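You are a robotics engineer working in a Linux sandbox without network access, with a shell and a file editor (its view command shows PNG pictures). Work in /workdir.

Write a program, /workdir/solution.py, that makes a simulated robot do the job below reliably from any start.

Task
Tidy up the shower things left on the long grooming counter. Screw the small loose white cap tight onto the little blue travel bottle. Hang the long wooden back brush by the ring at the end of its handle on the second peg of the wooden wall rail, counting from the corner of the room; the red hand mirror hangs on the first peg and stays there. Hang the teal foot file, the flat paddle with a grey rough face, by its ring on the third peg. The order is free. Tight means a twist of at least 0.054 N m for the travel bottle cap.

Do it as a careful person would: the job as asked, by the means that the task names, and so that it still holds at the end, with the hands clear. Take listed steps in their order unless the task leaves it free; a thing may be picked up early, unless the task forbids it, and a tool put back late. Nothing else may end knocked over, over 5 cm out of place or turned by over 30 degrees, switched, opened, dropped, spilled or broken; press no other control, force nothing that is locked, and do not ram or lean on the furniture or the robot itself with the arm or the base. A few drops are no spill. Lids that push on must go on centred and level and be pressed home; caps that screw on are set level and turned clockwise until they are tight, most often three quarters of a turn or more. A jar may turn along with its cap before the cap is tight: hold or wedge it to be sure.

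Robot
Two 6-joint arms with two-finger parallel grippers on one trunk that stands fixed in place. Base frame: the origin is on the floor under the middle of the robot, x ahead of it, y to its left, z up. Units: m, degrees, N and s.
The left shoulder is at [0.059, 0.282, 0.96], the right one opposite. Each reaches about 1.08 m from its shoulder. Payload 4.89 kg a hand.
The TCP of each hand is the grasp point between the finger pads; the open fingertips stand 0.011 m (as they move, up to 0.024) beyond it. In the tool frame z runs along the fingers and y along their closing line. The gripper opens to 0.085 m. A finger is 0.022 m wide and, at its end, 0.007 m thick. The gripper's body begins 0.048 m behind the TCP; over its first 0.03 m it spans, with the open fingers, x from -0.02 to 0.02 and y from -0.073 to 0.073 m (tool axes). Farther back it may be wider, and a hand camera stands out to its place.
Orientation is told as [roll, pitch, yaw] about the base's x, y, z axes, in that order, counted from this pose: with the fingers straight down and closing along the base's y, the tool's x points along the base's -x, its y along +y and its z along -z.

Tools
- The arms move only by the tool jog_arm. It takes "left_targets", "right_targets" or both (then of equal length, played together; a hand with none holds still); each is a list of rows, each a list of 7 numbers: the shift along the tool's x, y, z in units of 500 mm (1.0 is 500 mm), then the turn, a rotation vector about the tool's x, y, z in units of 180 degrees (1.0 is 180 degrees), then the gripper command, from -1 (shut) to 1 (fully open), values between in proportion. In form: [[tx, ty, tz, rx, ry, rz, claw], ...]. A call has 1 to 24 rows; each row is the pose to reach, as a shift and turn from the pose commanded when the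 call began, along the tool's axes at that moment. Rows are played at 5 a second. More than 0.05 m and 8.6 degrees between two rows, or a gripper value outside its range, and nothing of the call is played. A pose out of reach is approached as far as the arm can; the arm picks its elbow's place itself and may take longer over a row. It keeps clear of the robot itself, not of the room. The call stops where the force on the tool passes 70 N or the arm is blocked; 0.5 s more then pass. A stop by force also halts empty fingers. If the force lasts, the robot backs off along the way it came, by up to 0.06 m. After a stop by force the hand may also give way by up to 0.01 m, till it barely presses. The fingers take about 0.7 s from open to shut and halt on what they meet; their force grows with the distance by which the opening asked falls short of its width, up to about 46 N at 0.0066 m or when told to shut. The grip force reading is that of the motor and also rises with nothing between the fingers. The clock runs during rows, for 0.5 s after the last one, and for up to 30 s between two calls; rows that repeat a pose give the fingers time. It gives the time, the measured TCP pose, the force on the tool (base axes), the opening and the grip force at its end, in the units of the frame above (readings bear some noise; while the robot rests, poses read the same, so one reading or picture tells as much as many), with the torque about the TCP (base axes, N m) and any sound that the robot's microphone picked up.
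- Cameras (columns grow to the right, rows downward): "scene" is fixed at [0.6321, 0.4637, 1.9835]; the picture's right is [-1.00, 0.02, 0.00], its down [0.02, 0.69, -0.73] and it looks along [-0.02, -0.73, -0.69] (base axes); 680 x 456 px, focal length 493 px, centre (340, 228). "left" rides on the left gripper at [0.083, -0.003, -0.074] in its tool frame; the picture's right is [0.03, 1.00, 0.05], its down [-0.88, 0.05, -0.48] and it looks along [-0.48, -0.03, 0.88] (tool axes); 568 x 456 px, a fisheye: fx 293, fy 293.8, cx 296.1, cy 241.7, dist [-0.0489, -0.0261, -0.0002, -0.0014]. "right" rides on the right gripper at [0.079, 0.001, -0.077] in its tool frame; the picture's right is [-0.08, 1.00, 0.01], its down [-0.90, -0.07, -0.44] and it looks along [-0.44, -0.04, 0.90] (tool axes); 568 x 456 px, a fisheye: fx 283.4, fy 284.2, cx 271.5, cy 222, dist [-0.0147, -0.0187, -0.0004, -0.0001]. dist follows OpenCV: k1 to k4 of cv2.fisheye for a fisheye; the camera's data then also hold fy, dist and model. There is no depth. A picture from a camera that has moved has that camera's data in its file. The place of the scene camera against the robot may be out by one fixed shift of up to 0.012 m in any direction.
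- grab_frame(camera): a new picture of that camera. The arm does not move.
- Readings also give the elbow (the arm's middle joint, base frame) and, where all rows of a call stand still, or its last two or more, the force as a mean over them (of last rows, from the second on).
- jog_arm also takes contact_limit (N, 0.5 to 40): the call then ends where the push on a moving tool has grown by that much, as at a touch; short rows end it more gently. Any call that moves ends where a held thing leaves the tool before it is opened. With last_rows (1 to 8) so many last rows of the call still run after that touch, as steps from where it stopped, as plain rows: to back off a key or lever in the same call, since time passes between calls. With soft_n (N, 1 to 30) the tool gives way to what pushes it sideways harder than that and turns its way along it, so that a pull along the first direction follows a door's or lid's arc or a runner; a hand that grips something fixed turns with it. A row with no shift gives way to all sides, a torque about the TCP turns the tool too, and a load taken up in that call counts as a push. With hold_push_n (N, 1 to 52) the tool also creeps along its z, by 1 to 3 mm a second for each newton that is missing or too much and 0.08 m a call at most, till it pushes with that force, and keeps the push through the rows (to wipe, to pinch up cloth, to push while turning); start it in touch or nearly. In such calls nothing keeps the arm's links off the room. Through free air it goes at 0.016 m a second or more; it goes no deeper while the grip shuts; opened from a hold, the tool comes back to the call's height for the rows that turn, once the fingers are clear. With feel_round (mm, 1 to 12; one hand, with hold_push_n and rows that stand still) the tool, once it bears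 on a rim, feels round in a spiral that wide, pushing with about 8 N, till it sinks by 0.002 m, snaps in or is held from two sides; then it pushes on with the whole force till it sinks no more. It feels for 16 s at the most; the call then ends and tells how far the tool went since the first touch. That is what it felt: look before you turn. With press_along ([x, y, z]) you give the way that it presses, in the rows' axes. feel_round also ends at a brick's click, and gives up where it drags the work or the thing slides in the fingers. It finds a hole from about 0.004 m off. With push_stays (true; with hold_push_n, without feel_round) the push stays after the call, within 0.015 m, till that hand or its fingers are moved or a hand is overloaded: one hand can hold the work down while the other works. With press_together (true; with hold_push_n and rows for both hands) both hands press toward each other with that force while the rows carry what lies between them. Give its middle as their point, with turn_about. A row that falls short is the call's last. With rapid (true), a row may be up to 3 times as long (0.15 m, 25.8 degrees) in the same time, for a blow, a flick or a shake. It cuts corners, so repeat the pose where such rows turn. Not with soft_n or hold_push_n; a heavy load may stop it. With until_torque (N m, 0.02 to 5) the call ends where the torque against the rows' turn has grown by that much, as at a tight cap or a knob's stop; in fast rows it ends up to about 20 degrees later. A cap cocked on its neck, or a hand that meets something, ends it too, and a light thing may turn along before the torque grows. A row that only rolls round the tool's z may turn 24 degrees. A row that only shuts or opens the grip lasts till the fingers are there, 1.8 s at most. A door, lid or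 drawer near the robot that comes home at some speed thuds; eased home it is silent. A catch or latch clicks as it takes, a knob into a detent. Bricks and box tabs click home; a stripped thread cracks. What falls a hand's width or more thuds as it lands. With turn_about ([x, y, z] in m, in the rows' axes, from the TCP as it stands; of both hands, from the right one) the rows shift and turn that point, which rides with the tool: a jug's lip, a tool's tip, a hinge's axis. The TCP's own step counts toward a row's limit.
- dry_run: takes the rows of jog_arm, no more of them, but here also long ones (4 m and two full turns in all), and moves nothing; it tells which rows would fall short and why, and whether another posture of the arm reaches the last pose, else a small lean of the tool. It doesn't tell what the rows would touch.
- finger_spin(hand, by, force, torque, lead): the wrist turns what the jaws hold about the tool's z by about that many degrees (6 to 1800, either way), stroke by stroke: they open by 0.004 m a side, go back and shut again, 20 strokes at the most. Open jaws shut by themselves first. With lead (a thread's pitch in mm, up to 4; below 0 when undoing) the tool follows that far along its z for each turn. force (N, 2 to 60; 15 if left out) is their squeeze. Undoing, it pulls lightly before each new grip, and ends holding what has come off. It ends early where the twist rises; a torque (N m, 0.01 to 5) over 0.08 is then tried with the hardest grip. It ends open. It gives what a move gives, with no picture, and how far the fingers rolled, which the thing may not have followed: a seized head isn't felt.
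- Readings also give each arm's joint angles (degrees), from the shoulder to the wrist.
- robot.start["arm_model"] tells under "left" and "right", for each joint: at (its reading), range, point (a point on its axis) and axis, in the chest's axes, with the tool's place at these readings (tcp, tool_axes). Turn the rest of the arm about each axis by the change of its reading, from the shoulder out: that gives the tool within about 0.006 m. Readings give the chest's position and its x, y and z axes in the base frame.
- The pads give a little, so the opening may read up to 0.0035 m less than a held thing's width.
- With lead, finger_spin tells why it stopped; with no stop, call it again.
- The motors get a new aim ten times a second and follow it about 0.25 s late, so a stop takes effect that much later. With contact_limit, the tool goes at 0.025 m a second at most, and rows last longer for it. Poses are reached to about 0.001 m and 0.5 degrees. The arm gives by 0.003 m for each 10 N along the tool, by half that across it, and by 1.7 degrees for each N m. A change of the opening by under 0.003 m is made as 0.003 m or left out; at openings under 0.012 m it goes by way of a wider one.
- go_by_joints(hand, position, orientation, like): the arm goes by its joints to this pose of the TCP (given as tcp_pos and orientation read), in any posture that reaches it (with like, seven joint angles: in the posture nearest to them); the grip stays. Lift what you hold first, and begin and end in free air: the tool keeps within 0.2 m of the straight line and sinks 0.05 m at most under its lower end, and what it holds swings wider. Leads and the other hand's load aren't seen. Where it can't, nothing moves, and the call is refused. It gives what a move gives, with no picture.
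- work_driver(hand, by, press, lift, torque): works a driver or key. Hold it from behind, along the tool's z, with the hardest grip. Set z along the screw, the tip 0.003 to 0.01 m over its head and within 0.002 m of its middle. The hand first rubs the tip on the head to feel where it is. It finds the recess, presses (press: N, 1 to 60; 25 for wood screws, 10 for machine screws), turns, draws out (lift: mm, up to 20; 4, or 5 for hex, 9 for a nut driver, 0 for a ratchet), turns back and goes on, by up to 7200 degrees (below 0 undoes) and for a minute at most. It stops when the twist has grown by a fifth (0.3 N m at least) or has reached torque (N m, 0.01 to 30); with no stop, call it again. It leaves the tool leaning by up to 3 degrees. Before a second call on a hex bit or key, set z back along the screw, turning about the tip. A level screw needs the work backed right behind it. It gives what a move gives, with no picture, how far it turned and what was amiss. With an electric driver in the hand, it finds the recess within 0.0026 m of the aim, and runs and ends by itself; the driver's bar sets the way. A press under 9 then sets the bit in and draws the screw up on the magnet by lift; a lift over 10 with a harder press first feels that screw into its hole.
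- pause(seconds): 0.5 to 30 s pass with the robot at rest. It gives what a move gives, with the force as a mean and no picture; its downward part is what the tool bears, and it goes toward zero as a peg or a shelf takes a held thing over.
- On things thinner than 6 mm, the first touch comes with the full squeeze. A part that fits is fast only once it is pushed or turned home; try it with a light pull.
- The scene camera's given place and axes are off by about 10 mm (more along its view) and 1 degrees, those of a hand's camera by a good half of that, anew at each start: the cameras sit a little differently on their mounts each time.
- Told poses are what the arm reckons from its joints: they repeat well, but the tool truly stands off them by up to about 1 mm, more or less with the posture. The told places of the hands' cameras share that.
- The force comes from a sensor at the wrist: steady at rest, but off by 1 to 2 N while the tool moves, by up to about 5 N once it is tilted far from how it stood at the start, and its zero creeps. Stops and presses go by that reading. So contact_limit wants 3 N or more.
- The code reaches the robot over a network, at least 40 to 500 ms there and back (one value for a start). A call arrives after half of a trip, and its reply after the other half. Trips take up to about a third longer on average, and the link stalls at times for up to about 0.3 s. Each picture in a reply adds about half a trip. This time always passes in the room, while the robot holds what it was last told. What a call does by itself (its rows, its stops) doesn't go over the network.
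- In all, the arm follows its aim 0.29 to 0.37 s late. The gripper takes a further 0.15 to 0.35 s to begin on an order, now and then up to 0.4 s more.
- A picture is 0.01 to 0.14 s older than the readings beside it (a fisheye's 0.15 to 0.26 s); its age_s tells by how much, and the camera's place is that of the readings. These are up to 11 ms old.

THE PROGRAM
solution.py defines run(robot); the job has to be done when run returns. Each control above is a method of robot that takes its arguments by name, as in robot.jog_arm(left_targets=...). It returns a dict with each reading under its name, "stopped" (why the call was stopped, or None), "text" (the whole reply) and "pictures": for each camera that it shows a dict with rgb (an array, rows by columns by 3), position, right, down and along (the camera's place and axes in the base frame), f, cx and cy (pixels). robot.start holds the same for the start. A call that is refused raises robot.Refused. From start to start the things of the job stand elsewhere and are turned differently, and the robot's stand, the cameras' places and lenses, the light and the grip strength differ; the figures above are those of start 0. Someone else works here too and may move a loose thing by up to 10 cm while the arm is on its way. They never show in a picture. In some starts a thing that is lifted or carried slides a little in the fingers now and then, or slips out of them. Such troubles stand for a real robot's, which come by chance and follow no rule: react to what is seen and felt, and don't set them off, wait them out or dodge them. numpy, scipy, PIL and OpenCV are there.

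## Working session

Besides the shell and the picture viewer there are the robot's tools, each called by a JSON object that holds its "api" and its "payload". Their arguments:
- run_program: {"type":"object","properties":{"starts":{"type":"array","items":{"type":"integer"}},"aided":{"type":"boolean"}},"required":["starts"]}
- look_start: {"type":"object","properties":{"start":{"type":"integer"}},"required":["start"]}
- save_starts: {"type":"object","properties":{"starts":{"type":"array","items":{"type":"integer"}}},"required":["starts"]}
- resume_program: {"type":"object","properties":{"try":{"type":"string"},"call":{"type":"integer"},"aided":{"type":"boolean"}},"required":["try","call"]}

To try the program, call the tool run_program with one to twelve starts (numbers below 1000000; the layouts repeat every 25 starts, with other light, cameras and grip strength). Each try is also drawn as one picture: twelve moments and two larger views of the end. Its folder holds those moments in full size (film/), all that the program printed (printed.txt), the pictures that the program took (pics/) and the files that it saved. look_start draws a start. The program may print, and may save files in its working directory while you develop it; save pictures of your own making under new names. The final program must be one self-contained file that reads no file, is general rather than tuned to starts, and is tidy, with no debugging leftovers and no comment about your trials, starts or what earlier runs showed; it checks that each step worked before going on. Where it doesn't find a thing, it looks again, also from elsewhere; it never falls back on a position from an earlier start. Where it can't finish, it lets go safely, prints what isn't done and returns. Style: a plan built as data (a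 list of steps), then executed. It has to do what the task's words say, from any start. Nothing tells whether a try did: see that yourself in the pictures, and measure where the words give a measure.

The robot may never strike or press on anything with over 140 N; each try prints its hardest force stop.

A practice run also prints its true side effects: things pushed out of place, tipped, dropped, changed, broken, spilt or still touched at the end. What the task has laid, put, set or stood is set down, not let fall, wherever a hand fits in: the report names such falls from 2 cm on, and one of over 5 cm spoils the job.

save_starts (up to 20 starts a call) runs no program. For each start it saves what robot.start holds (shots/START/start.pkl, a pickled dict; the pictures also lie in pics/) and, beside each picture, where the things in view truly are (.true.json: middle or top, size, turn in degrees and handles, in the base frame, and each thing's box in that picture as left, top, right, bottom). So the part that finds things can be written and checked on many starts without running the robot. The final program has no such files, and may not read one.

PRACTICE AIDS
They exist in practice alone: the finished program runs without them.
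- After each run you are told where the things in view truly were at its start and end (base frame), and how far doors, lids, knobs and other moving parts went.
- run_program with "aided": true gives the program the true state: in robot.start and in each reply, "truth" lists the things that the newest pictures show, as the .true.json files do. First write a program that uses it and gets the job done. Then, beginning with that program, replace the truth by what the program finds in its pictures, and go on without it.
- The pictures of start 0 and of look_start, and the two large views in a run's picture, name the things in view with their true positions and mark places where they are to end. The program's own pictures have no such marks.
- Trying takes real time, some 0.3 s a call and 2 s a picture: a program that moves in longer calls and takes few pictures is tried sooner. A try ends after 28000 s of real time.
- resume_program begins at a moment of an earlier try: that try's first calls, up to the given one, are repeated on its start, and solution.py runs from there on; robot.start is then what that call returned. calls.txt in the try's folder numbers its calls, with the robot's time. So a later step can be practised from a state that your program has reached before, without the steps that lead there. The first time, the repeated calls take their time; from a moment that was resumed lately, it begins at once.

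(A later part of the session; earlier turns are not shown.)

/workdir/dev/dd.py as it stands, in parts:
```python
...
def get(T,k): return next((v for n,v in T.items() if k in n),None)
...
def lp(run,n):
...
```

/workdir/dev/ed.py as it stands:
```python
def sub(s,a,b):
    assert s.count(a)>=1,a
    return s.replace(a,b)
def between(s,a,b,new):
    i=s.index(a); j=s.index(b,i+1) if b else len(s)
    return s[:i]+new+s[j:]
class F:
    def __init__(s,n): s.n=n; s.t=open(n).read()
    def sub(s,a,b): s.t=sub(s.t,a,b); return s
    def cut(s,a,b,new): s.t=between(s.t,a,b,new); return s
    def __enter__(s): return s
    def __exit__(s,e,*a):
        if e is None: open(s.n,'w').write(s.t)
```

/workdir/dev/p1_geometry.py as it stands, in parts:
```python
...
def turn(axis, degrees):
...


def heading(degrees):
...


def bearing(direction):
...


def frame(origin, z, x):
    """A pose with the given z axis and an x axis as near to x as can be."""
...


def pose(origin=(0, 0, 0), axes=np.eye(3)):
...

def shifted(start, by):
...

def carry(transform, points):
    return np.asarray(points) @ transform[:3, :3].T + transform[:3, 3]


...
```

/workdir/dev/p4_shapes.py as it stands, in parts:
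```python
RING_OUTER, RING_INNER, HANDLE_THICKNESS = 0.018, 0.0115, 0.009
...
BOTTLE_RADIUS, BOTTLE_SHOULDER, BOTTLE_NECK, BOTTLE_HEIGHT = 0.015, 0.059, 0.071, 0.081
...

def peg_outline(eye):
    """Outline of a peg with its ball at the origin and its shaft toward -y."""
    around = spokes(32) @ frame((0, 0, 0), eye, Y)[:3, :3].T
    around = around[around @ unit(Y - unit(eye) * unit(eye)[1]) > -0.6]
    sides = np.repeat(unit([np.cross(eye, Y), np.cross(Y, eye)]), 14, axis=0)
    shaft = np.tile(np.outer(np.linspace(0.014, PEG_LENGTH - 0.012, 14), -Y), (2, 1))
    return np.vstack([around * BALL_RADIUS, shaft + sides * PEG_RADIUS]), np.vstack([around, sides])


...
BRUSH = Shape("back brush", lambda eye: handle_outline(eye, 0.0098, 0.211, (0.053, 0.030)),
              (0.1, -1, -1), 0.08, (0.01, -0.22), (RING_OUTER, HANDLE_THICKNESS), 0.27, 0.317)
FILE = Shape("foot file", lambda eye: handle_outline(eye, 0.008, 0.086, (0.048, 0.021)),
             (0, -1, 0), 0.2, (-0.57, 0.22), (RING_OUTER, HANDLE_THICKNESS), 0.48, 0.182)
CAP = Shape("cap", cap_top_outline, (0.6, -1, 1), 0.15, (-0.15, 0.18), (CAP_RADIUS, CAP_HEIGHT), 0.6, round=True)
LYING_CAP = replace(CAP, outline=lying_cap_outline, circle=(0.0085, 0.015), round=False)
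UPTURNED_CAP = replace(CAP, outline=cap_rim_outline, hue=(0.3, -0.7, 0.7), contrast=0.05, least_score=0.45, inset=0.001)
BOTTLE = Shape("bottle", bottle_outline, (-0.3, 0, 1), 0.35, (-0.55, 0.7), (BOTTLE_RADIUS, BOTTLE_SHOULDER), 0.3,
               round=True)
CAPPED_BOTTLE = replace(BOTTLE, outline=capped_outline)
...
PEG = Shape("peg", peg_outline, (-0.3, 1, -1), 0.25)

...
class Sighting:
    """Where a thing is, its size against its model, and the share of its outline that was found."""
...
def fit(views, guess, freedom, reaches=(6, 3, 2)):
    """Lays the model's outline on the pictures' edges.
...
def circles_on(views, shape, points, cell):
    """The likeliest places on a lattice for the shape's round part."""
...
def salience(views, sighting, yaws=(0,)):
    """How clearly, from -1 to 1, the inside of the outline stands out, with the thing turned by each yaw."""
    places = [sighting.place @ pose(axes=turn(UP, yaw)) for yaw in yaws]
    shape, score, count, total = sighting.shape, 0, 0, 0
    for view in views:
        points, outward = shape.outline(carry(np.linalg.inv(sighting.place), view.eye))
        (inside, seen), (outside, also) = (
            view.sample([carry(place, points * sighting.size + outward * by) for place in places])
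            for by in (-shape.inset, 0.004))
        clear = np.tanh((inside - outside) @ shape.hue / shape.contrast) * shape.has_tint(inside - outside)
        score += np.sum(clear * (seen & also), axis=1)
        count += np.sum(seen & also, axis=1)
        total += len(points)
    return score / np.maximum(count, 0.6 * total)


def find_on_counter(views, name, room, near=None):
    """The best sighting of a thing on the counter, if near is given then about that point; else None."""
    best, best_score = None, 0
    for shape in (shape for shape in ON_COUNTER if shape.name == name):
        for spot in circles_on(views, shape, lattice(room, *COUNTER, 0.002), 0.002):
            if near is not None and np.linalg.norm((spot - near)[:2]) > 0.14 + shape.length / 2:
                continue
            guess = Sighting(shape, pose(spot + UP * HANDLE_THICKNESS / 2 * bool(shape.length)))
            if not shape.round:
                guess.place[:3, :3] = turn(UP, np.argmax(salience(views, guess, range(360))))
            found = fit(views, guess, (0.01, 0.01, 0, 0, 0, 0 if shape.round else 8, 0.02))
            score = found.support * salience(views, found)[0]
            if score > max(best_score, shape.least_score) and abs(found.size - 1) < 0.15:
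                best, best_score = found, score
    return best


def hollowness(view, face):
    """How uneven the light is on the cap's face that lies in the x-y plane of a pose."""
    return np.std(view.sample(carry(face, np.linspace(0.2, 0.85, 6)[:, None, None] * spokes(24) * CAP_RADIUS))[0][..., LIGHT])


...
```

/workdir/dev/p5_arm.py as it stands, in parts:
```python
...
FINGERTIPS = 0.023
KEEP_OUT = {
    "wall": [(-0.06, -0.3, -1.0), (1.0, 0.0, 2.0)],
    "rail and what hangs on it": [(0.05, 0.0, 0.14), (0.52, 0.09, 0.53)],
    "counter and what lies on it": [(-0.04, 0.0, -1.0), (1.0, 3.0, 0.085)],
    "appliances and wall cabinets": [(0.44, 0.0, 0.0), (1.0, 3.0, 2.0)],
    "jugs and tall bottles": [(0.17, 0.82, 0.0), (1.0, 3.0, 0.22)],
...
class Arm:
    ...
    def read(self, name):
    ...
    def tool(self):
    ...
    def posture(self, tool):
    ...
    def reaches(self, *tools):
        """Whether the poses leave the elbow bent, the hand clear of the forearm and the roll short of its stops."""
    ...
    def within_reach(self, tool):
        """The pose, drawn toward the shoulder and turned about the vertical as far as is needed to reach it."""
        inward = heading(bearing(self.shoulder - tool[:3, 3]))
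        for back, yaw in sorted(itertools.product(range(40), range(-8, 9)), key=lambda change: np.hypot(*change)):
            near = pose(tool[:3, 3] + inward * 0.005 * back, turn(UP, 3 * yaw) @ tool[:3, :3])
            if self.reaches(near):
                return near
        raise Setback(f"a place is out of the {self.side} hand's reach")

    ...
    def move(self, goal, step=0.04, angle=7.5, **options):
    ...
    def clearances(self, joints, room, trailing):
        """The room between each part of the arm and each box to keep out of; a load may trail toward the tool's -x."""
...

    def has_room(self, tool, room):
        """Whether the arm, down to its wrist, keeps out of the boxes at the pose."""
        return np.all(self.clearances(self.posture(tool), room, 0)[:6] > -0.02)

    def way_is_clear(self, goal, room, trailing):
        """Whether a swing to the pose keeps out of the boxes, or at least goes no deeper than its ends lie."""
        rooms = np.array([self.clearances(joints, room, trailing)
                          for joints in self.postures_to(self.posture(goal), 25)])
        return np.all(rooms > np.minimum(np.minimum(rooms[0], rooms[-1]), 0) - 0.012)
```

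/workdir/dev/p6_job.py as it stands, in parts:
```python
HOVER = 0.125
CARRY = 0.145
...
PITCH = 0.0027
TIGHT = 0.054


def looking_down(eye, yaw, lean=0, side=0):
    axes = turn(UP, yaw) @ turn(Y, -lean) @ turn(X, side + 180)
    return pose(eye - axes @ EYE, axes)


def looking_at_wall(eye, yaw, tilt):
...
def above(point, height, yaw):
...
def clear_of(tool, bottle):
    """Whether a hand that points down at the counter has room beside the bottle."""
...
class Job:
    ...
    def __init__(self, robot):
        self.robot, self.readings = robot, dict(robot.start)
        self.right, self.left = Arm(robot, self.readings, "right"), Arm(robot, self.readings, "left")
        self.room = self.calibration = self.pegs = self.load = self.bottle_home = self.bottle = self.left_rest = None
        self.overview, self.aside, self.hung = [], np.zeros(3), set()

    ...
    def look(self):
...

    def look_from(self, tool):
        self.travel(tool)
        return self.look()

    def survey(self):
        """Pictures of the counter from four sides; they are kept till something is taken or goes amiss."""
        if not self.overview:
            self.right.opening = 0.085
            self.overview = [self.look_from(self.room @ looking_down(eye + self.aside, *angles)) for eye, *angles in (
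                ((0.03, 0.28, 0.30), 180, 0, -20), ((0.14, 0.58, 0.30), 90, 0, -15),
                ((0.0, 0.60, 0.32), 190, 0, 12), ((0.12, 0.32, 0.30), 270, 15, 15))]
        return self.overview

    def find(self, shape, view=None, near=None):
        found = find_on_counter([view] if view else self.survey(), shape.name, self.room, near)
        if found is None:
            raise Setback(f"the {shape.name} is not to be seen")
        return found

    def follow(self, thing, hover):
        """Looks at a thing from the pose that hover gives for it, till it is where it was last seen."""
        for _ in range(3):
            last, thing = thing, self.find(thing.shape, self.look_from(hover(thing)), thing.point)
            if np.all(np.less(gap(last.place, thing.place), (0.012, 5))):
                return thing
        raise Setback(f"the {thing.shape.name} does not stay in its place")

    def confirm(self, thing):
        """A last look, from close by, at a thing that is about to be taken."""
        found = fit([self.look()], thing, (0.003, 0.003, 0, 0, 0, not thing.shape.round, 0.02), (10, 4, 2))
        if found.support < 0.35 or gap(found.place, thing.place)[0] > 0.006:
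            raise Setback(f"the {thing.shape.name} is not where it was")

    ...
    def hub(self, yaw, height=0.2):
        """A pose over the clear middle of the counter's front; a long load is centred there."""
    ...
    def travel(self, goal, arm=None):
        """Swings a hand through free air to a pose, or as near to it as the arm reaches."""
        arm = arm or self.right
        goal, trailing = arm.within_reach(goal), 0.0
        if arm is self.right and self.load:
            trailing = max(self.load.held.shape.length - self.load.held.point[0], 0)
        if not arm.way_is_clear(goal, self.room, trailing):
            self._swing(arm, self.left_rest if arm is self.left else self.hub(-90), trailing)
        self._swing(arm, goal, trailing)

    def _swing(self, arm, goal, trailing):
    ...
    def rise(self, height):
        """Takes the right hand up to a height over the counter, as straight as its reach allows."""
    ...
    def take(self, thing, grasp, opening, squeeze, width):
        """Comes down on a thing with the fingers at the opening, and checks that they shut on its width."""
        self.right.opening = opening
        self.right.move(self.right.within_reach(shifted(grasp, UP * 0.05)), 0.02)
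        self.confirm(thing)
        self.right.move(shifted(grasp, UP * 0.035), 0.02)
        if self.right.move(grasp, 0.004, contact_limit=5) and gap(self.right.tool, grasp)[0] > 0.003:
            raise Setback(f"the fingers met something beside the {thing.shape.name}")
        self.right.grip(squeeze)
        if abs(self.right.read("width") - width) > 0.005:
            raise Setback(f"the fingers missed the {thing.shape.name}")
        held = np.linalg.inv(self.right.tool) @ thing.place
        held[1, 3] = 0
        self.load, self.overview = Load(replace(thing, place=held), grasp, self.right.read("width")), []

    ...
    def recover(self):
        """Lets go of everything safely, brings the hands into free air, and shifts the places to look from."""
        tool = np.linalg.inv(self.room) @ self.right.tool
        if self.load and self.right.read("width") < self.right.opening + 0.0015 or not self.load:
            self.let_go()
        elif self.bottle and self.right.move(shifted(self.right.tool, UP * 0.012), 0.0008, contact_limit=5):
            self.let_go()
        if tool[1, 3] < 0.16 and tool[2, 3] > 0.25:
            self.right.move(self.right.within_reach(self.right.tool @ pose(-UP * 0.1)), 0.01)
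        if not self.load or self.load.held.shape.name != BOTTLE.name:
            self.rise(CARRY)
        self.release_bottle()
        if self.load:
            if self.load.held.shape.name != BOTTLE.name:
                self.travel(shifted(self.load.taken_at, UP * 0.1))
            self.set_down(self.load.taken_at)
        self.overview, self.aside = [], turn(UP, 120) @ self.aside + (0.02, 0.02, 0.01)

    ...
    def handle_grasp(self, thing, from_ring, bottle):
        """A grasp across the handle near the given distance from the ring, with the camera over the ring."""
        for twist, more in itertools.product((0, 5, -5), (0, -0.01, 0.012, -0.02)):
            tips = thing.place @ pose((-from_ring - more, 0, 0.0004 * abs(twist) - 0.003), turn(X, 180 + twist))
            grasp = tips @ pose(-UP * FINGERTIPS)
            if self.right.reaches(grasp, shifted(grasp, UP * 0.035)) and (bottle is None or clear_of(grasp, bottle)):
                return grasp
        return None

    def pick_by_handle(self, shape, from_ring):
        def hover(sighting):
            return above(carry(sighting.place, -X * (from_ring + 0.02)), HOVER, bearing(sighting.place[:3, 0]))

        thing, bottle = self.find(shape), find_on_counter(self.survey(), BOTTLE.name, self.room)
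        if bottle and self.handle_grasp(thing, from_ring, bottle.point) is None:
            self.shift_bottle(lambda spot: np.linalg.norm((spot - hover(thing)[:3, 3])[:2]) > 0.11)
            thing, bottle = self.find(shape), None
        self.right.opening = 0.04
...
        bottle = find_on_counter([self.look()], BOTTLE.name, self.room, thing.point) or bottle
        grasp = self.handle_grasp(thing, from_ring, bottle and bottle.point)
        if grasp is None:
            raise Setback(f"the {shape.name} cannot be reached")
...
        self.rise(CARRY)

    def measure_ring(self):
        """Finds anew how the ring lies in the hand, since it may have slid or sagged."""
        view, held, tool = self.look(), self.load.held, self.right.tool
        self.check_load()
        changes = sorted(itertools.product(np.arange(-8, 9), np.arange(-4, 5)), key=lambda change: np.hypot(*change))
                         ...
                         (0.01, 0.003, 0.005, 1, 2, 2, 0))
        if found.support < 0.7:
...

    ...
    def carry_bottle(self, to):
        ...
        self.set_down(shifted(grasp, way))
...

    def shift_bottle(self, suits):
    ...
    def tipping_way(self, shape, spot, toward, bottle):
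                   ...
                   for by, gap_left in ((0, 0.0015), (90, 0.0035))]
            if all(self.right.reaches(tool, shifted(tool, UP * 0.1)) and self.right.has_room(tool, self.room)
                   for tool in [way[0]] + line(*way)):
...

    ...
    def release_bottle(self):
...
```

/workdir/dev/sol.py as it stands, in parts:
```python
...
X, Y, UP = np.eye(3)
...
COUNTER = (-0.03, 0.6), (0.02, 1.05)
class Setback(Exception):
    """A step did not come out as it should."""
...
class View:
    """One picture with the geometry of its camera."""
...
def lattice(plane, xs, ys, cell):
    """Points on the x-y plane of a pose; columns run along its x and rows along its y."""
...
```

```bash
cd /workdir/dev && grep -h 'find_on_counter \(back\|foot\)' ../runs/02*/log.txt | awk '{print $3, $13}' | sort | awk '{a[$1]=a[$1]" "$2} END{for(k in a) print k, substr(a[k],1,160)}'; python3 - <<'P'
from ed import F
with F('p1_geometry.py') as f:
    f.sub("def carry(",'''def yawed(start, degrees):
    return pose(start[:3, 3], turn(UP, degrees) @ start[:3, :3])


def carry(''')
with F('p4_shapes.py') as f:
    f.sub("places = [sighting.place @ pose(axes=turn(UP, yaw)) for yaw in yaws]","places = [yawed(sighting.place, yaw) for yaw in yaws]")
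    f.sub("def peg_outline",'''def lying_bottle_outline(eye):
    """Outline of a bottle that lies with its middle over the origin and its foot toward x."""
    facing = np.degrees(np.arctan2(-eye[1], eye[2] - BOTTLE_RADIUS))
    around = np.array([turn(X, facing + angle)[:, 2] for angle in (-90, 90, *range(-55, 56, 10))])
    levels = np.linspace(0.003, BOTTLE_HEIGHT - 0.001, 20)
    radii = np.interp(levels, (BOTTLE_SHOULDER, BOTTLE_NECK, BOTTLE_NECK + 1e-4), (BOTTLE_RADIUS, 0.009, 0.0062))
    points = [np.outer(radii, side) - np.outer(levels, X) for side in around[:2]]
    points.append(around[2:] * BOTTLE_RADIUS * np.sign(BOTTLE_HEIGHT / 2 - eye[0]))
    return np.vstack(points) + (BOTTLE_HEIGHT / 2, 0, BOTTLE_RADIUS), np.repeat([*around[:2], X], (20, 20, 12), axis=0)


def peg_outline''')
    f.sub("ON_COUNTER = BRUSH, FILE, CAP, LYING_CAP, UPTURNED_CAP, BOTTLE, CAPPED_BOTTLE\n",'''LYING_BOTTLE = replace(BOTTLE, outline=lying_bottle_outline, circle=(BOTTLE_RADIUS, BOTTLE_RADIUS), round=False)
ON_COUNTER = BRUSH, FILE, CAP, LYING_CAP, UPTURNED_CAP, BOTTLE, CAPPED_BOTTLE, LYING_BOTTLE
''')
    f.cut("def find_on_counter","def hollowness",'''def fit_on_counter(views, guess, propped=False):
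    yaw = 0 if guess.shape.round else 8
    return fit(views, guess, (0.01, 0.01, 0.008 * propped, 3 * propped, 3 * propped, yaw, 0.02))


def candidates(views, shape, room, ring=0.0, head=0.0):
    """Fits of a shape at its likeliest places; a long thing may lie propped up by so much at its ring or head."""
    for spot in circles_on(views, shape, lattice(shifted(room, UP * ring), *COUNTER, 0.002), 0.002):
        places = [pose(spot)]
        if shape.length:
            sloping = frame(spot + UP * HANDLE_THICKNESS / 2, UP + X * (head - ring) / shape.length, X)
            places = [yawed(sloping, np.argmax(salience(views, Sighting(shape, sloping), range(360))))]
        elif shape is LYING_CAP:
            places = [pose(spot, turn(UP, yaw)) for yaw in range(0, 180, 20)]
        elif shape is LYING_BOTTLE:
            places = [pose(spot, turn(UP, yaw)) @ pose(X * by) for yaw in range(0, 360, 12) for by in (-0.025, 0.018)]
        guesses = [(salience(views, Sighting(shape, place))[0], place) for place in places]
        for clear, place in sorted(guesses, key=lambda guess: -guess[0])[:9]:
            if clear > 0.5 * shape.least_score:
                yield fit_on_counter(views, Sighting(shape, place), ring + head > 0)


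def find_on_counter(views, name, room, last=None):
    """The best sighting of a thing on the counter, or None; given its last sighting, only one near to that."""
    def merit(found):
        score = found.support * salience(views, found)[0]
        moved = np.linalg.norm(found.point - last.point) if last else 0
        if score < found.shape.least_score or abs(found.size - 1) > 0.15 or moved > 0.14 + found.shape.length / 2:
            return 0
        return score + 0.3 * bool(last and moved < 0.012 and np.allclose(found.place[:, 2], last.place[:, 2]))

    shapes = [shape for shape in ON_COUNTER if shape.name == name]
    sightings = [found for shape in shapes for found in candidates(views, shape, room)]
    if last:
        sightings.append(fit_on_counter(views, last))
    elif shapes[0].length and not any(merit(found) and found.support > 0.7 for found in sightings):
        for ring, head in ((0, 0.018), (0, 0.04), (0, 0.065), (0.012, 0), (0.026, 0), (0.04, 0), (0.06, 0), (0.026, 0.026)):
            sightings += candidates(views, shapes[0], room, ring, head)
    return max(filter(merit, sightings), key=merit, default=None)


''')
with F('p5_arm.py') as f:
    f.cut("    def has_room","    def way_is_clear",'''    def has_room(self, tool, room):
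        """Whether the arm reaches the pose and keeps out of the boxes there; the hand may go down to the counter."""
        if not self.reaches(tool):
            return False
        rooms = self.clearances(self.posture(tool), room, 0)
        return rooms[:6, 0].min() > -0.02 and rooms[:, 1:].min() > 0.005

''')
    f.sub('''    "counter and what lies on it": [(-0.04, 0.0, -1.0), (1.0, 3.0, 0.085)],\n''','').sub('KEEP_OUT = {\n','KEEP_OUT = {\n    "counter and what lies on it": [(-0.04, 0.0, -1.0), (1.0, 3.0, 0.085)],\n')
    f.sub("near = pose(tool[:3, 3] + inward * 0.005 * back, turn(UP, 3 * yaw) @ tool[:3, :3])","near = yawed(shifted(tool, inward * 0.005 * back), 3 * yaw)")
with F('p6_job.py') as f:
    f.sub("TIGHT = 0.054\n",'''TIGHT = 0.054
SURVEYS = {
    "front": (((0.03, 0.28, 0.30), 180, 0, -20), ((0.14, 0.58, 0.30), 90, 0, -15),
              ((0.0, 0.60, 0.32), 190, 0, 12), ((0.12, 0.32, 0.30), 270, 15, 15)),
    "by the wall": (((0.07, 0.19, 0.27), 180, 0, -20), ((0.26, 0.2, 0.29), 180, 5, -20)),
    "farther in": (((0.24, 0.36, 0.30), 180, 10, 0), ((0.2, 0.62, 0.30), 180, 10, 0)),
}
''')
    f.cut("    def look_from","    def follow",'''    def look_from(self, tool):
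        """A picture from the pose, or from as much nearer to the counter's clear middle as the hand needs."""
        inward = (self.hub(0)[:3, 3] - tool[:3, 3]) * (1, 1, 0)
        for share in np.linspace(0, 1, 21):
            near = self.right.within_reach(shifted(tool, inward * share))
            if self.right.has_room(near, self.room):
                break
        self.travel(near)
        return self.look()

    def survey(self, part="front"):
        """Pictures of a part of the counter; they are kept till something is moved or goes amiss."""
        if part not in self.overview:
            self.right.opening = 0.085
            self.overview[part] = [self.look_from(self.room @ looking_down(eye + self.aside, *angles))
                                   for eye, *angles in SURVEYS[part]]
        return self.overview[part]

    def find(self, shape):
        for part in SURVEYS:
            found = find_on_counter(self.survey(part), shape.name, self.room)
            if found:
                return found
        raise Setback(f"the {shape.name} is not to be seen")

    def find_again(self, thing, view):
        found = find_on_counter([view], thing.shape.name, self.room, thing)
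        if found is None:
            raise Setback(f"the {thing.shape.name} is not where it was")
        return found

''')
    f.sub("self.find(thing.shape, self.look_from(hover(thing)), thing.point)","self.find_again(thing, self.look_from(hover(thing)))")
    f.sub("self.overview, self.aside, self.hung = [],","self.overview, self.aside, self.hung = {},").sub('read("width")), []','read("width")), {}').sub("self.aside = [], turn","self.aside = {}, turn")
    f.sub("self.find(bottle.shape, self.look(), to)","self.find_again(replace(bottle, place=pose(to)), self.look())")
    f.sub("        self.release_bottle()\n        if self.find(BOTTLE, self.look(), bottle.point).shape","        bottle = replace(bottle, place=self.bottle.place)\n        self.release_bottle()\n        if self.find_again(bottle, self.look()).shape")
    f.sub('''        if not arm.way_is_clear(goal, self.room, trailing):
            self._swing(arm, self.left_rest if arm is self.left else self.hub(-90), trailing)
''','''        yaw = bearing(arm.tool[:3, 1] @ self.room[:3, :3]) + 90
        for stop in [self.left_rest] if arm is self.left else [self.hub(yaw), self.hub(-90)]:
            if not arm.way_is_clear(goal, self.room, trailing):
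                self._swing(arm, arm.within_reach(stop), trailing)
''')
    f.sub("if self.right.reaches(grasp, shifted(grasp, UP * 0.035)) and (bottle is None or clear_of(grasp, bottle)):","if (self.right.reaches(grasp, shifted(grasp, UP * 0.035)) and self.right.has_room(grasp, self.room)\n                    and (bottle is None or clear_of(grasp, bottle.point))):")
    f.cut("    def pick_by_handle","    def measure_ring",'''    def drag_into_the_open(self, thing, bottle):
        """Hooks a corner of the shut fingers into the ring and draws it toward the clear part of the counter."""
        wanted = bearing(carry(self.room, (0.08, 0.6, 0)) - thing.point)
        for aside, sideways in itertools.product((0, 20, -20, 40, -40), (0, 30, -30, 60)):
            pull = heading(wanted + aside)
            hook = frame(thing.point - UP * 0.002, -UP - turn(UP, sideways) @ pull, UP) @ pose((0.011, 0, -FINGERTIPS))
            if (all(self.right.has_room(shifted(hook, by), self.room) for by in (UP * 0.06, pull * 0.12))
                    and (bottle is None or np.linalg.norm(thing.point + pull * 0.14 - bottle.point) > 0.12)):
                break
        else:
            raise Setback(f"the {thing.shape.name} cannot be reached")
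        self.right.opening, self.overview = 0.0, {}
        self.travel(shifted(hook, UP * 0.1 + pull * 0.06))
        self.right.move(shifted(hook, UP * 0.04), 0.02)
        self.right.move(hook, 0.003, contact_limit=3)
        self.right.move(shifted(self.right.tool, pull * 0.12), 0.005, contact_limit=4)
        self.rise(CARRY)

    def pick_by_handle(self, shape, from_ring):
        def hover(sighting):
            return above(carry(sighting.place, -X * (from_ring + 0.02)), HOVER, bearing(sighting.place[:3, 0]))

        for _ in range(4):
            bottle, thing = find_on_counter(self.survey(), BOTTLE.name, self.room), self.find(shape)
            self.right.opening = 0.04
            thing = self.follow(thing, hover)
            bottle = bottle and (find_on_counter([self.look()], BOTTLE.name, self.room, bottle) or bottle)
            grasp = self.handle_grasp(thing, from_ring, bottle)
            if grasp is not None:
                self.travel(shifted(grasp, UP * 0.1))
                self.take(thing, grasp, 0.036, 0.0, 0.0185)
                self.rise(CARRY)
                return
            if self.handle_grasp(thing, from_ring, None) is None:
                self.drag_into_the_open(thing, bottle)
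            else:
                self.shift_bottle(lambda spot: np.linalg.norm((spot - hover(thing)[:3, 3])[:2]) > 0.11)
        raise Setback(f"the {shape.name} cannot be reached")

''')
    f.sub("self.right.reaches(tool, shifted(tool, UP * 0.1)) and self.right.has_room","self.right.reaches(shifted(tool, UP * 0.1)) and self.right.has_room")
P
./mk.sh; cat > t23.py <<'E'
from dd import *; from sol import *; import time
def test(run,ns,name,key):
    ds=[lp(run,n) for n in ns]; vs=[View(d['pic'],d['mount']) for d in ds]; t=get({t['name']:t for d in ds for t in d['truth']},key); room=ds[0]['room']
    t0=time.time(); f=find_on_counter(vs,name,room)
    print(run,name,t['centre'],t['yaw'],t['tilt'],'%.1fs'%(time.time()-t0),f and (carry(f.place,-X*max(f.shape.length/2-0.009,0))*1000,round(bearing(-f.place[:3,0])),np.degrees(np.arcsin(f.place[2,:2])),round(f.support,2),salience(vs,f)*100))
if __name__=='__main__':
    test('019_start2',(155,158,161,164),'foot file','foot file'); test('019_start2',(168,171,174,177),'foot file','foot file'); test('019_start2',(168,171,174,177),'bottle','shampoo'); test('019_start2',(168,171,174,177),'cap','bottle cap'); test('019_start2',(54,57,60,63),'back brush','back brush');test('019_start2',(168,171,174,177),'back brush','shampoo')
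E
python3 t23.py; python3 fake.py
```

```text
foot  0.79 0.81 0.81 0.82 0.85 0.88 0.89 0.89 0.89 0.89 0.90 0.91 0.91 0.91 0.91 0.91 0.92 0.93 0.93 0.93 0.93 0.93 0.94 0.94 0.94 0.94 0.94 0.94 0.94 0.94 0.95 0.95
back  0.68 0.69 0.69 0.72 0.72 0.73 0.74 0.74 0.74 0.75 0.75 0.75 0.76 0.76 0.76 0.77 0.77 0.78 0.79 0.80 0.81 0.82 0.83 0.83 0.83 0.83 0.84 0.84 0.85 0.85 0.86 0.86
019_start2 foot file [0.224, -0.891, 0.887] 129.0 171 8.2s None
019_start2 foot file [0.224, -0.891, 0.887] 129.0 171 9.9s (array([ 222.6, -891.3,  889.6]), 130, array([9.1, 4. ]), np.float64(0.85), array([63.2]))
019_start2 bottle [0.409, -0.428, 0.908] 112.0 0 1.3s (array([ 408.8, -428.1,  868.6]), -180, array([0., 0.]), np.float64(0.98), array([95.4]))
019_start2 cap [0.462, -0.439, 0.874] -40.0 0 2.0s (array([ 461.1, -438.7,  868.6]), -180, array([0., 0.]), np.float64(0.98), array([98.8]))
019_start2 back brush [0.399, -0.7, 0.88] -148.0 0 1.5s (array([ 398.8, -700.9,  873.1]), -148, array([0., 0.]), np.float64(0.78), array([87.4]))
019_start2 back brush [0.409, -0.428, 0.908] 112.0 0 13.1s None
0 t 556 155 q5 150 apart 0.18 [-0.024, 0.055, -0.005, 0.158, 0.067] ['0(27.0, 8.0, 0.0) turn 5', '1(27.0, 8.0, 0.0) turn 5', 'screw the cap on: the cap is not to be seen on the bottle', 'carry 0.080', 'screw the cap on: the bottle stood too near the cap', 'screw the cap on: the cap is not where it was', 'Not done: screw the cap on']
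1 t 563 160 q5 151 apart 0.18 [0.049, 0.068, -0.007, 0.167, 0.213] ['0(33.0, 8.0, 0.0) turn 5', '1(33.0, 8.0, 0.0) turn 5', 'screw the cap on: the cap is not to be seen on the bottle', 'carry 0.080', 'screw the cap on: the bottle stood too near the cap', 'screw the cap on: the cap is not where it was', 'Not done: screw the cap on']
2 t 560 154 q5 151 apart 0.18 [0.076, 0.118, 0.038, 0.132, 0.184] ['0(18.0, 8.0, 0.0) turn 4', '1(15.0, 8.0, 0.0) turn 6', 'screw the cap on: the cap is not to be seen on the bottle', 'carry 0.080', 'screw the cap on: the bottle stood too near the cap', 'screw the cap on: the cap is not where it was', 'Not done: screw the cap on']
3 t 607 171 q5 150 apart 0.18 [-0.024, 0.065, -0.003, 0.129, 0.078] ['0(31.5, 8.0, 0.0) turn 5', '1(31.5, 8.0, 0.0) turn 5', 'carry 0.066', 'screw the cap on: the cap is not to be seen on the bottle', 'carry 0.080', 'screw the cap on: the bottle stood too near the cap', 'screw the cap on: the cap is not where it was', 'carry 0.104', 'Not done: screw the cap on']
4 t 616 177 q5 150 apart 0.18 [-0.024, 0.06, -0.005, 0.104, 0.109] ['0(30.0, 8.0, 0.0) turn 5', '1(30.0, 8.0, 0.0) turn 5', 'carry 0.060', 'screw the cap on: the cap is not to be seen on the bottle', 'carry 0.080', 'screw the cap on: the bottle stood too near the cap', 'screw the cap on: the cap is not where it was', 'carry 0.140', 'Not done: screw the cap on']
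5 t 563 158 q5 150 apart 0.18 [0.059, 0.069, -0.019, 0.172, 0.207] ['0(34.5, 8.0, 8.0) turn 13', '1(30.0, 8.0, 0.0) turn 5', 'screw the cap on: the cap is not to be seen on the bottle', 'carry 0.080', 'screw the cap on: the bottle stood too near the cap', 'screw the cap on: the cap is not where it was', 'Not done: screw the cap on']
6 t 558 155 q5 150 apart 0.18 [0.026, 0.068, -0.003, 0.159, 0.211] ['0(31.5, 8.0, 0.0) turn 5', '1(31.5, 8.0, 0.0) turn 5', 'screw the cap on: the cap is not to be seen on the bottle', 'carry 0.080', 'screw the cap on: the bottle stood too near the cap', 'screw the cap on: the cap is not where it was', 'Not done: screw the cap on']
7 t 549 152 q5 151 apart 0.18 [-0.024, 0.056, -0.005, 0.145, 0.049] ['0(28.5, 8.0, 0.0) turn 5', '1(27.0, 8.0, 0.0) turn 5', 'screw the cap on: the cap is not to be seen on the bottle', 'carry 0.080', 'screw the cap on: the bottle stood too near the cap', 'screw the cap on: the cap is not where it was', 'Not done: screw the cap on']
8 t 555 158 q5 151 apart 0.18 [0.073, 0.081, -0.009, 0.169, 0.131] ['0(34.5, 8.0, 0.0) turn 5', '1(33.0, 8.0, 0.0) turn 5', 'screw the cap on: the cap is not to be seen on the bottle', 'carry 0.080', 'screw the cap on: the bottle stood too near the cap', 'screw the cap on: the cap is not where it was', 'Not done: screw the cap on']
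9 t 562 160 q5 150 apart 0.18 [0.02, 0.068, -0.003, 0.163, 0.191] ['0(31.5, 8.0, 0.0) turn 5', '1(31.5, 8.0, 0.0) turn 5', 'screw the cap on: the cap is not to be seen on the bottle', 'carry 0.080', 'screw the cap on: the bottle stood too near the cap', 'screw the cap on: the cap is not where it was', 'Not done: screw the cap on']
10 t 556 155 q5 151 apart 0.18 [-0.022, 0.057, -0.004, 0.17, 0.087] ['0(28.5, 8.0, 0.0) turn 5', '1(27.0, 8.0, 0.0) turn 5', 'screw the cap on: the cap is not to be seen on the bottle', 'carry 0.080', 'screw the cap on: the bottle stood too near the cap', 'screw the cap on: the cap is not where it was', 'Not done: screw the cap on']
11 t 569 164 q5 151 apart 0.18 [-0.024, 0.074, -0.012, 0.084, 0.049] ['0(34.5, 8.0, 0.0) turn 5', '1(34.5, 8.0, 0.0) turn 5', 'screw the cap on: the cap is not to be seen on the bottle', 'carry 0.080', 'screw the cap on: the bottle stood too near the cap', 'screw the cap on: the cap is not where it was', 'Not done: screw the cap on']
12 t 561 159 q5 150 apart 0.18 [0.05, 0.066, -0.018, 0.17, 0.159] ['0(39.0, 12.0, 0.0) turn 8', '1(28.5, 8.0, 0.0) turn 5', 'screw the cap on: the cap is not to be seen on the bottle', 'carry 0.080', 'screw the cap on: the bottle stood too near the cap', 'screw the cap on: the cap is not where it was', 'Not done: screw the cap on']
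13 t 555 154 q5 151 apart 0.18 [-0.024, 0.067, 0.002, 0.158, 0.031] ['0(30.0, 12.0, 0.0) turn 7', '1(21.0, 8.0, 0.0) turn 4', 'screw the cap on: the cap is not to be seen on the bottle', 'carry 0.080', 'screw the cap on: the bottle stood too near the cap', 'screw the cap on: the cap is not where it was', 'Not done: screw the cap on']
```

```bash
cd /workdir/dev && ls && cat mk.sh && wc -l p*.py && cat wrap.py
```

```text
bak
base.py
cal.pkl
calib0.py
dd.py
e1.py
e10.py
e11.py
e12.py
e13.py
e14.py
e2.py
e3.py
e4.py
e5.py
e6.py
e7.py
e8.py
e9.py
ed.py
explib.py
fake.py
mk.sh
mont.py
p0_head.py
p1_geometry.py
p2_view.py
p3_room.py
p4_shapes.py
p5_arm.py
p6_job.py
p7_plan.py
show.py
sol.py
t1.py
t10.py
t11.py
t12.py
t13.py
t14.py
t15.py
t16.py
t17.py
t18.py
t19.py
t2.py
t20.py
t21.py
t22.py
t23.py
t3.py
t4.py
t5.py
t6.py
t7.py
t8.py
t9.py
tr.py
wrap.py
x1.py
x7.npy
#!/bin/bash
# builds /workdir/dev/sol.py from the parts
cd /workdir/dev; python3 - <<'P'
import glob
open('sol.py','w').write('\n\n\n'.join(open(f).read().strip('\n') for f in sorted(glob.glob('p[0-9]_*.py')))+'\n')
P
   24 p0_head.py
  114 p1_geometry.py
   86 p2_view.py
  105 p3_room.py
  353 p4_shapes.py
  120 p5_arm.py
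  595 p6_job.py
   44 p7_plan.py
 1441 total


# ---------------- development logging ----------------
import pickle, sys, time, traceback
_run = run


class _Proxy:
    def __init__(s, robot):
        s.r, s.start, s.Refused, s.n, s.log, s.job, s.last = robot, robot.start, robot.Refused, 0, open("log.txt", "w"), None, {}

    def w(s, *a):
        print(*a, file=s.log, flush=True)

    def local(s, p):
        return np.round(np.array(p) * 1000, 1).tolist()

    def __getattr__(s, name):
        def call(**kw):
            r = getattr(s.r, name)(**kw)
            s.n += 1
            who = [f.name for f in traceback.extract_stack()[:-1]]
            who = [n for n in who[who.index("attempt") + 1 if "attempt" in who else 0:] if n not in ("play", "move", "swing", "_swing", "<genexpr>", "traced_call", "rest", "look_from", "look")]
            who = ">".join(who[-3:])
            if name == "grab_frame":
                pic = dict(r["pictures"][kw["camera"]]); pic["rgb"] = cv2.imencode(".png", np.ascontiguousarray(pic["rgb"]))[1]
                j = s.job
                pickle.dump(dict(pic=pic, tool=j.right.tool, truth=r.get("truth"), room=j.room, mount=j.calibration.mount if j.calibration else None, who=who, pegs=j.pegs, held=j.load and j.load.held.place), open(f"p{s.n:03d}.pkl", "wb"))
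                s.w(s.n, "PIC", who)
            elif name != "pause" or "twist" in who:
                d = "left" if "left_targets" in kw or kw.get("hand") == "left" else "right"
                text = " | ".join(l for l in r["text"].split("\n") if not l.startswith(("left_", "right_", "chest", "t:", "right joints", "left joints")))
                s.w(s.n, r["t"], who, d[0], {k: v for k, v in kw.items() if np.isscalar(v)} or "", s.local(r[d + "_tcp_pos"]), "q6", r[d + "_joint angles"][6], "F", r[d + "_contact_force"], "Mz", r[d + "_moment"][2], "w", r[d + "_width"], r[d + "_finger_force"], text.replace("; the commanded pose is now the measured one", "")[:200])
            for t in r.get("truth") or []:
                if any(k in t["name"] for k in ("back brush", "foot file", "travel")):
                    now = (t["centre"], t.get("yaw"), t.get("tilt"))
                    if s.last.get(t["name"]) != now:
                        s.last[t["name"]] = now
                        tool = pose(r["right_tcp_pos"], Rotation.from_euler("xyz", r["right_orientation"], degrees=True).as_matrix() @ FINGERS_DOWN) if "t" in r else s.job.right.tool
                        s.w("      TRUE", t["name"][-9:], s.local(now[0]), now[1:], "in hand", s.local(carry(np.linalg.inv(tool), now[0])))
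            r.pop("truth", None)
            return r
        return call


def run(robot):
    global print
    P = _Proxy(robot)
    init = Job.__init__
    def hooked(self, robot):
        P.job = self
        init(self, robot)
    Job.__init__ = hooked
    def trace(name, only=None):
        f = globals()[name]
        def traced_call(*a, **k):
            t = time.process_time(); r = f(*a, **k)
            if only is None or sys._getframe(1).f_code.co_name in only:
                if isinstance(r, Sighting):
                    P.w("   =", name, r.shape.name + '*' * (r.shape in (CAPPED_BOTTLE, LYING_CAP)), P.local(r.point), "yaw %.1f size %.3f support %.2f" % (bearing(r.place[:3, 0]), r.size, r.support), "in hand", P.local(carry(np.linalg.inv(P.job.right.tool), r.point)), "%.1fs" % (time.process_time() - t))
                else:
                    P.w("   =", name, {k: P.local(v[:3, 3]) for k, v in r.items()} if isinstance(r, dict) else np.round(r, 4).tolist() if isinstance(r, np.ndarray) else r)
            return r
        globals()[name] = traced_call
    for name in ("find_on_counter", "best_fit", "find_pegs", "find_rail", "hangs_on", "hollowness", "counter_height"):
        trace(name)
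    trace("fit", ("confirm",))
    real = print
    def both(*a, **k):
        real(*a, **k)
        if "file" not in k: real("!!!!", *a, file=P.log, flush=True)
    print = both
    _run(P)
```

```bash
cd /workdir/dev && cat p0*.py p1*.py p2*.py
```

```text
"""Caps the travel bottle and hangs the back brush and the foot file on the wall rail.

The right hand does the looking and the carrying; the left hand holds the bottle for the last twist.
Lengths are in metres, angles in degrees. The room frame has its origin on the counter where the front
edge meets the rail's wall, with x into the counter, y out of that wall and z up.
"""
import itertools
from dataclasses import dataclass, replace

import cv2
import numpy as np
from scipy import ndimage
from scipy.optimize import least_squares
from scipy.spatial.transform import Rotation

X, Y, UP = np.eye(3)
FINGERS_DOWN = np.diag([-1.0, 1.0, -1.0])
MIRROR = np.diag([1.0, -1.0, 1.0])
LIGHT, RED, BLUE = range(3)
COUNTER = (-0.03, 0.6), (0.02, 1.05)


class Setback(Exception):
    """A step did not come out as it should."""
def unit(v):
    v = np.asarray(v, float)
    return v / np.linalg.norm(v, axis=-1, keepdims=True)


def turn(axis, degrees):
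    return Rotation.from_rotvec(unit(axis) * np.radians(degrees)).as_matrix()


def heading(degrees):
    return np.array([np.cos(np.radians(degrees)), np.sin(np.radians(degrees)), 0.0])


def bearing(direction):
    return np.degrees(np.arctan2(direction[1], direction[0]))


def frame(origin, z, x):
    """A pose with the given z axis and an x axis as near to x as can be."""
    z = unit(z)
    y = unit(np.cross(z, x))
    return pose(origin, np.column_stack([np.cross(y, z), y, z]))


def pose(origin=(0, 0, 0), axes=np.eye(3)):
    result = np.eye(4)
    result[:3, :3], result[:3, 3] = axes, origin
    return result


def shifted(start, by):
    return pose(start[:3, 3] + by, start[:3, :3])


def yawed(start, degrees):
    return pose(start[:3, 3], turn(UP, degrees) @ start[:3, :3])


def carry(transform, points):
    return np.asarray(points) @ transform[:3, :3].T + transform[:3, 3]


def gap(a, b):
    """Distance in metres and angle in degrees between two poses."""
    cosine = (np.trace(a[:3, :3].T @ b[:3, :3]) - 1) / 2
    return np.linalg.norm(a[:3, 3] - b[:3, 3]), np.degrees(np.arccos(np.clip(cosine, -1, 1)))


def line(a, b, step=0.04, angle=7.5):
    """Poses along the straight way from a to b, without a."""
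    distance, degrees = gap(a, b)
    count = max(1, int(np.ceil(max(distance / step, degrees / angle))))
    spin = Rotation.from_matrix(a[:3, :3].T @ b[:3, :3]).as_rotvec()
    return [pose(a[:3, 3] + (b[:3, 3] - a[:3, 3]) * k / count,
                 a[:3, :3] @ Rotation.from_rotvec(spin * k / count).as_matrix())
            for k in range(1, count + 1)]


class Chain:
    """Closed-form kinematics of one arm; the left arm is the right one's mirror image."""

    def __init__(self, start, side):
        model = start["arm_model"][side]
        self.flip = np.eye(3) if side == "right" else MIRROR
        point = np.array(model["point"]) @ self.flip
        across, wrist = np.array(model["axis"][1]) @ self.flip, np.array(model["axis"][5]) @ self.flip
        self.root = point[0] + np.array(start["chest position"]) @ self.flip
        self.upper = np.linalg.norm(np.cross(point[3] - point[1], across))
        self.fore = np.linalg.norm(np.cross(point[4] - point[3], across))
        self.offset = abs((point[5] - point[0]) @ across)
        self.link = abs((point[6] - point[5]) @ wrist)
        self.hand = np.linalg.norm(np.cross(np.array(model["tcp"]) @ self.flip - point[5], wrist))
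        self.limits = np.delete(np.array(model["range"]), 2, axis=0)

    def bones(self, joints):
        a = np.radians(joints)
        out = np.array([np.cos(a[0]), np.sin(a[0]), 0])
        across = np.array([-out[1], out[0], 0])
        elbow = self.root + self.upper * (out * np.sin(a[1]) + UP * np.cos(a[1]))
        wrist = elbow + self.fore * (out * np.sin(a[1] + a[2]) + UP * np.cos(a[1] + a[2]))
        dip = a[1] + a[2] - a[3]
        link = out * np.cos(dip) - UP * np.sin(dip)
        z = -(out * np.sin(dip) + UP * np.cos(dip)) * np.sin(a[4]) + across * np.cos(a[4])
        x = -link * np.cos(a[5]) - np.cross(z, link) * np.sin(a[5])
        centre = wrist + self.offset * across + self.link * link
        return [v @ self.flip for v in (self.root, elbow, wrist, centre, across, z, x)]

    def forward(self, joints):
        *_, centre, _, z, x = self.bones(joints)
        return frame(centre + self.hand * z, z, x)

    def inverse(self, tool, wrist_sign=1):
        x, z, tcp = tool[:3, 0] @ self.flip, tool[:3, 2] @ self.flip, tool[:3, 3] @ self.flip
        centre = tcp - self.hand * z - self.root
        radius = np.hypot(centre[0], centre[1])
        if radius < self.offset + 0.02:
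            return None
        swing = np.arctan2(centre[1], centre[0]) - np.arcsin(self.offset / radius)
        out = np.array([np.cos(swing), np.sin(swing), 0])
        across = np.array([-out[1], out[0], 0])
        bend = wrist_sign * np.arccos(np.clip(z @ across, -1, 1))
        dip = np.arctan2(-wrist_sign * (z @ out), -wrist_sign * z[2])
        link = out * np.cos(dip) - UP * np.sin(dip)
        roll = np.arctan2(-x @ np.cross(z, link), -x @ link)
        wrist = centre - self.link * link
        ahead, height = wrist @ out, wrist[2]
        cosine = (ahead ** 2 + height ** 2 - self.upper ** 2 - self.fore ** 2) / (2 * self.upper * self.fore)
        if abs(cosine) > 1:
            return None
        elbow = np.arccos(cosine)
        lift = np.arctan2(ahead, height) - np.arctan2(self.fore * np.sin(elbow), self.upper + self.fore * cosine)
        joints = np.degrees([swing, lift, elbow, lift + elbow - dip, bend, roll])
        joints[3] = (joints[3] - self.limits[3, 0]) % 360 + self.limits[3, 0]
        return joints if np.all((joints >= self.limits[:, 0]) & (joints <= self.limits[:, 1])) else None
def tones_of(rgb):
    """Colours as logarithmic light, redness and blueness."""
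    red, green, blue = np.moveaxis(np.log(np.maximum(rgb, 0) + 12), -1, 0)
    return np.stack([(red + green + blue) / 3, red - green, blue - green], axis=-1)


class View:
    """One picture with the geometry of its camera."""

    def __init__(self, picture, mount):
        self.rgb = np.ascontiguousarray(picture["rgb"], dtype=np.float32)
        self.told = frame(picture["position"], picture["along"], picture["right"])
        self.focal = np.array([picture["f"], picture.get("fy", picture["f"])], float)
        self.centre = np.array([picture["cx"], picture["cy"]], float)
        self.dist = picture["dist"] if picture.get("model") == "fisheye" else None
        self.open = self._open_pixels()
        self.remount(mount)

    def _open_pixels(self):
        """Where neither the black gripper nor the lens's rim is in the way."""
        peak = cv2.blur(self.rgb.max(axis=2), (3, 3))
        dark = ndimage.binary_opening(peak < 0.3 * np.percentile(peak, 70), iterations=3)
        labels, _ = ndimage.label(dark)
        outer = np.concatenate([labels[-1], labels[0, :5], labels[0, -5:]])
        hidden = ndimage.binary_dilation(dark & np.isin(labels, outer), iterations=12)
        return ~ndimage.binary_erosion(hidden, iterations=5, border_value=1)

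    def remount(self, mount):
        """Corrects the told camera pose by a shift and a rotation vector in its own axes."""
        self.eye = carry(self.told, mount[:3])
        self.axes = self.told[:3, :3] @ Rotation.from_rotvec(mount[3:6]).as_matrix()

    def _stretch(self, angle):
        return 1 + sum(k * angle ** (2 * n + 2) for n, k in enumerate(self.dist))

    def project(self, points):
        local = (np.asarray(points, float) - self.eye) @ self.axes
        if self.dist is None:
            return local[..., :2] / np.maximum(local[..., 2:], 1e-6) * self.focal + self.centre
        radius = np.maximum(np.linalg.norm(local[..., :2], axis=-1, keepdims=True), 1e-9)
        angle = np.arctan2(radius, local[..., 2:])
        return local[..., :2] / radius * angle * self._stretch(np.minimum(angle, 1.2)) * self.focal + self.centre

    def rays(self, pixels):
        flat = (np.asarray(pixels, float) - self.centre) / self.focal
        if self.dist is not None:
            angle = radius = np.maximum(np.linalg.norm(flat, axis=-1, keepdims=True), 1e-9)
            for _ in range(10):
                angle = np.minimum(radius / self._stretch(np.minimum(angle, 1.2)), 1.5)
            flat = flat / radius * np.tan(angle)
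        return unit(np.concatenate([flat, np.ones_like(flat[..., :1])], axis=-1) @ self.axes.T)

    def at_height(self, pixels, height):
        rays = self.rays(pixels)
        return self.eye + rays * (height - self.eye[2]) / np.minimum(rays[..., 2:], -1e-3)

    def read(self, pixels):
        """The colours at a grid of pixels, and whether each one lies in the open."""
        grid = np.asarray(pixels, np.float32)
        rgb = cv2.remap(self.rgb, grid, None, cv2.INTER_CUBIC, borderMode=cv2.BORDER_REPLICATE)
        return rgb, cv2.remap(self.open.astype(np.uint8), grid, None, cv2.INTER_NEAREST) > 0

    def sample(self, points):
        """The tones at a grid of points, and whether each one lies in the open."""
        rgb, seen = self.read(self.project(points))
        return tones_of(rgb), seen


def lattice(plane, xs, ys, cell):
    """Points on the x-y plane of a pose; columns run along its x and rows along its y."""
    x, y = np.meshgrid(np.arange(*xs, cell), np.arange(*ys, cell))
    return carry(plane, np.dstack([x, y, np.zeros_like(x)]))


def smooth(image, sigma):
    return cv2.GaussianBlur(np.asarray(image, np.float32), (0, 0), sigma)


def peak_of(score):
    return np.unravel_index(np.argmax(score), score.shape)


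def tempered(misses):
    """Misses, one to a row, shrunk so that the large ones count for little in a least-squares fit."""
    squares = np.sum(misses ** 2, axis=-1, keepdims=True) + 1e-12
    return (misses * np.sqrt(np.log1p(squares) / squares)).ravel()
```

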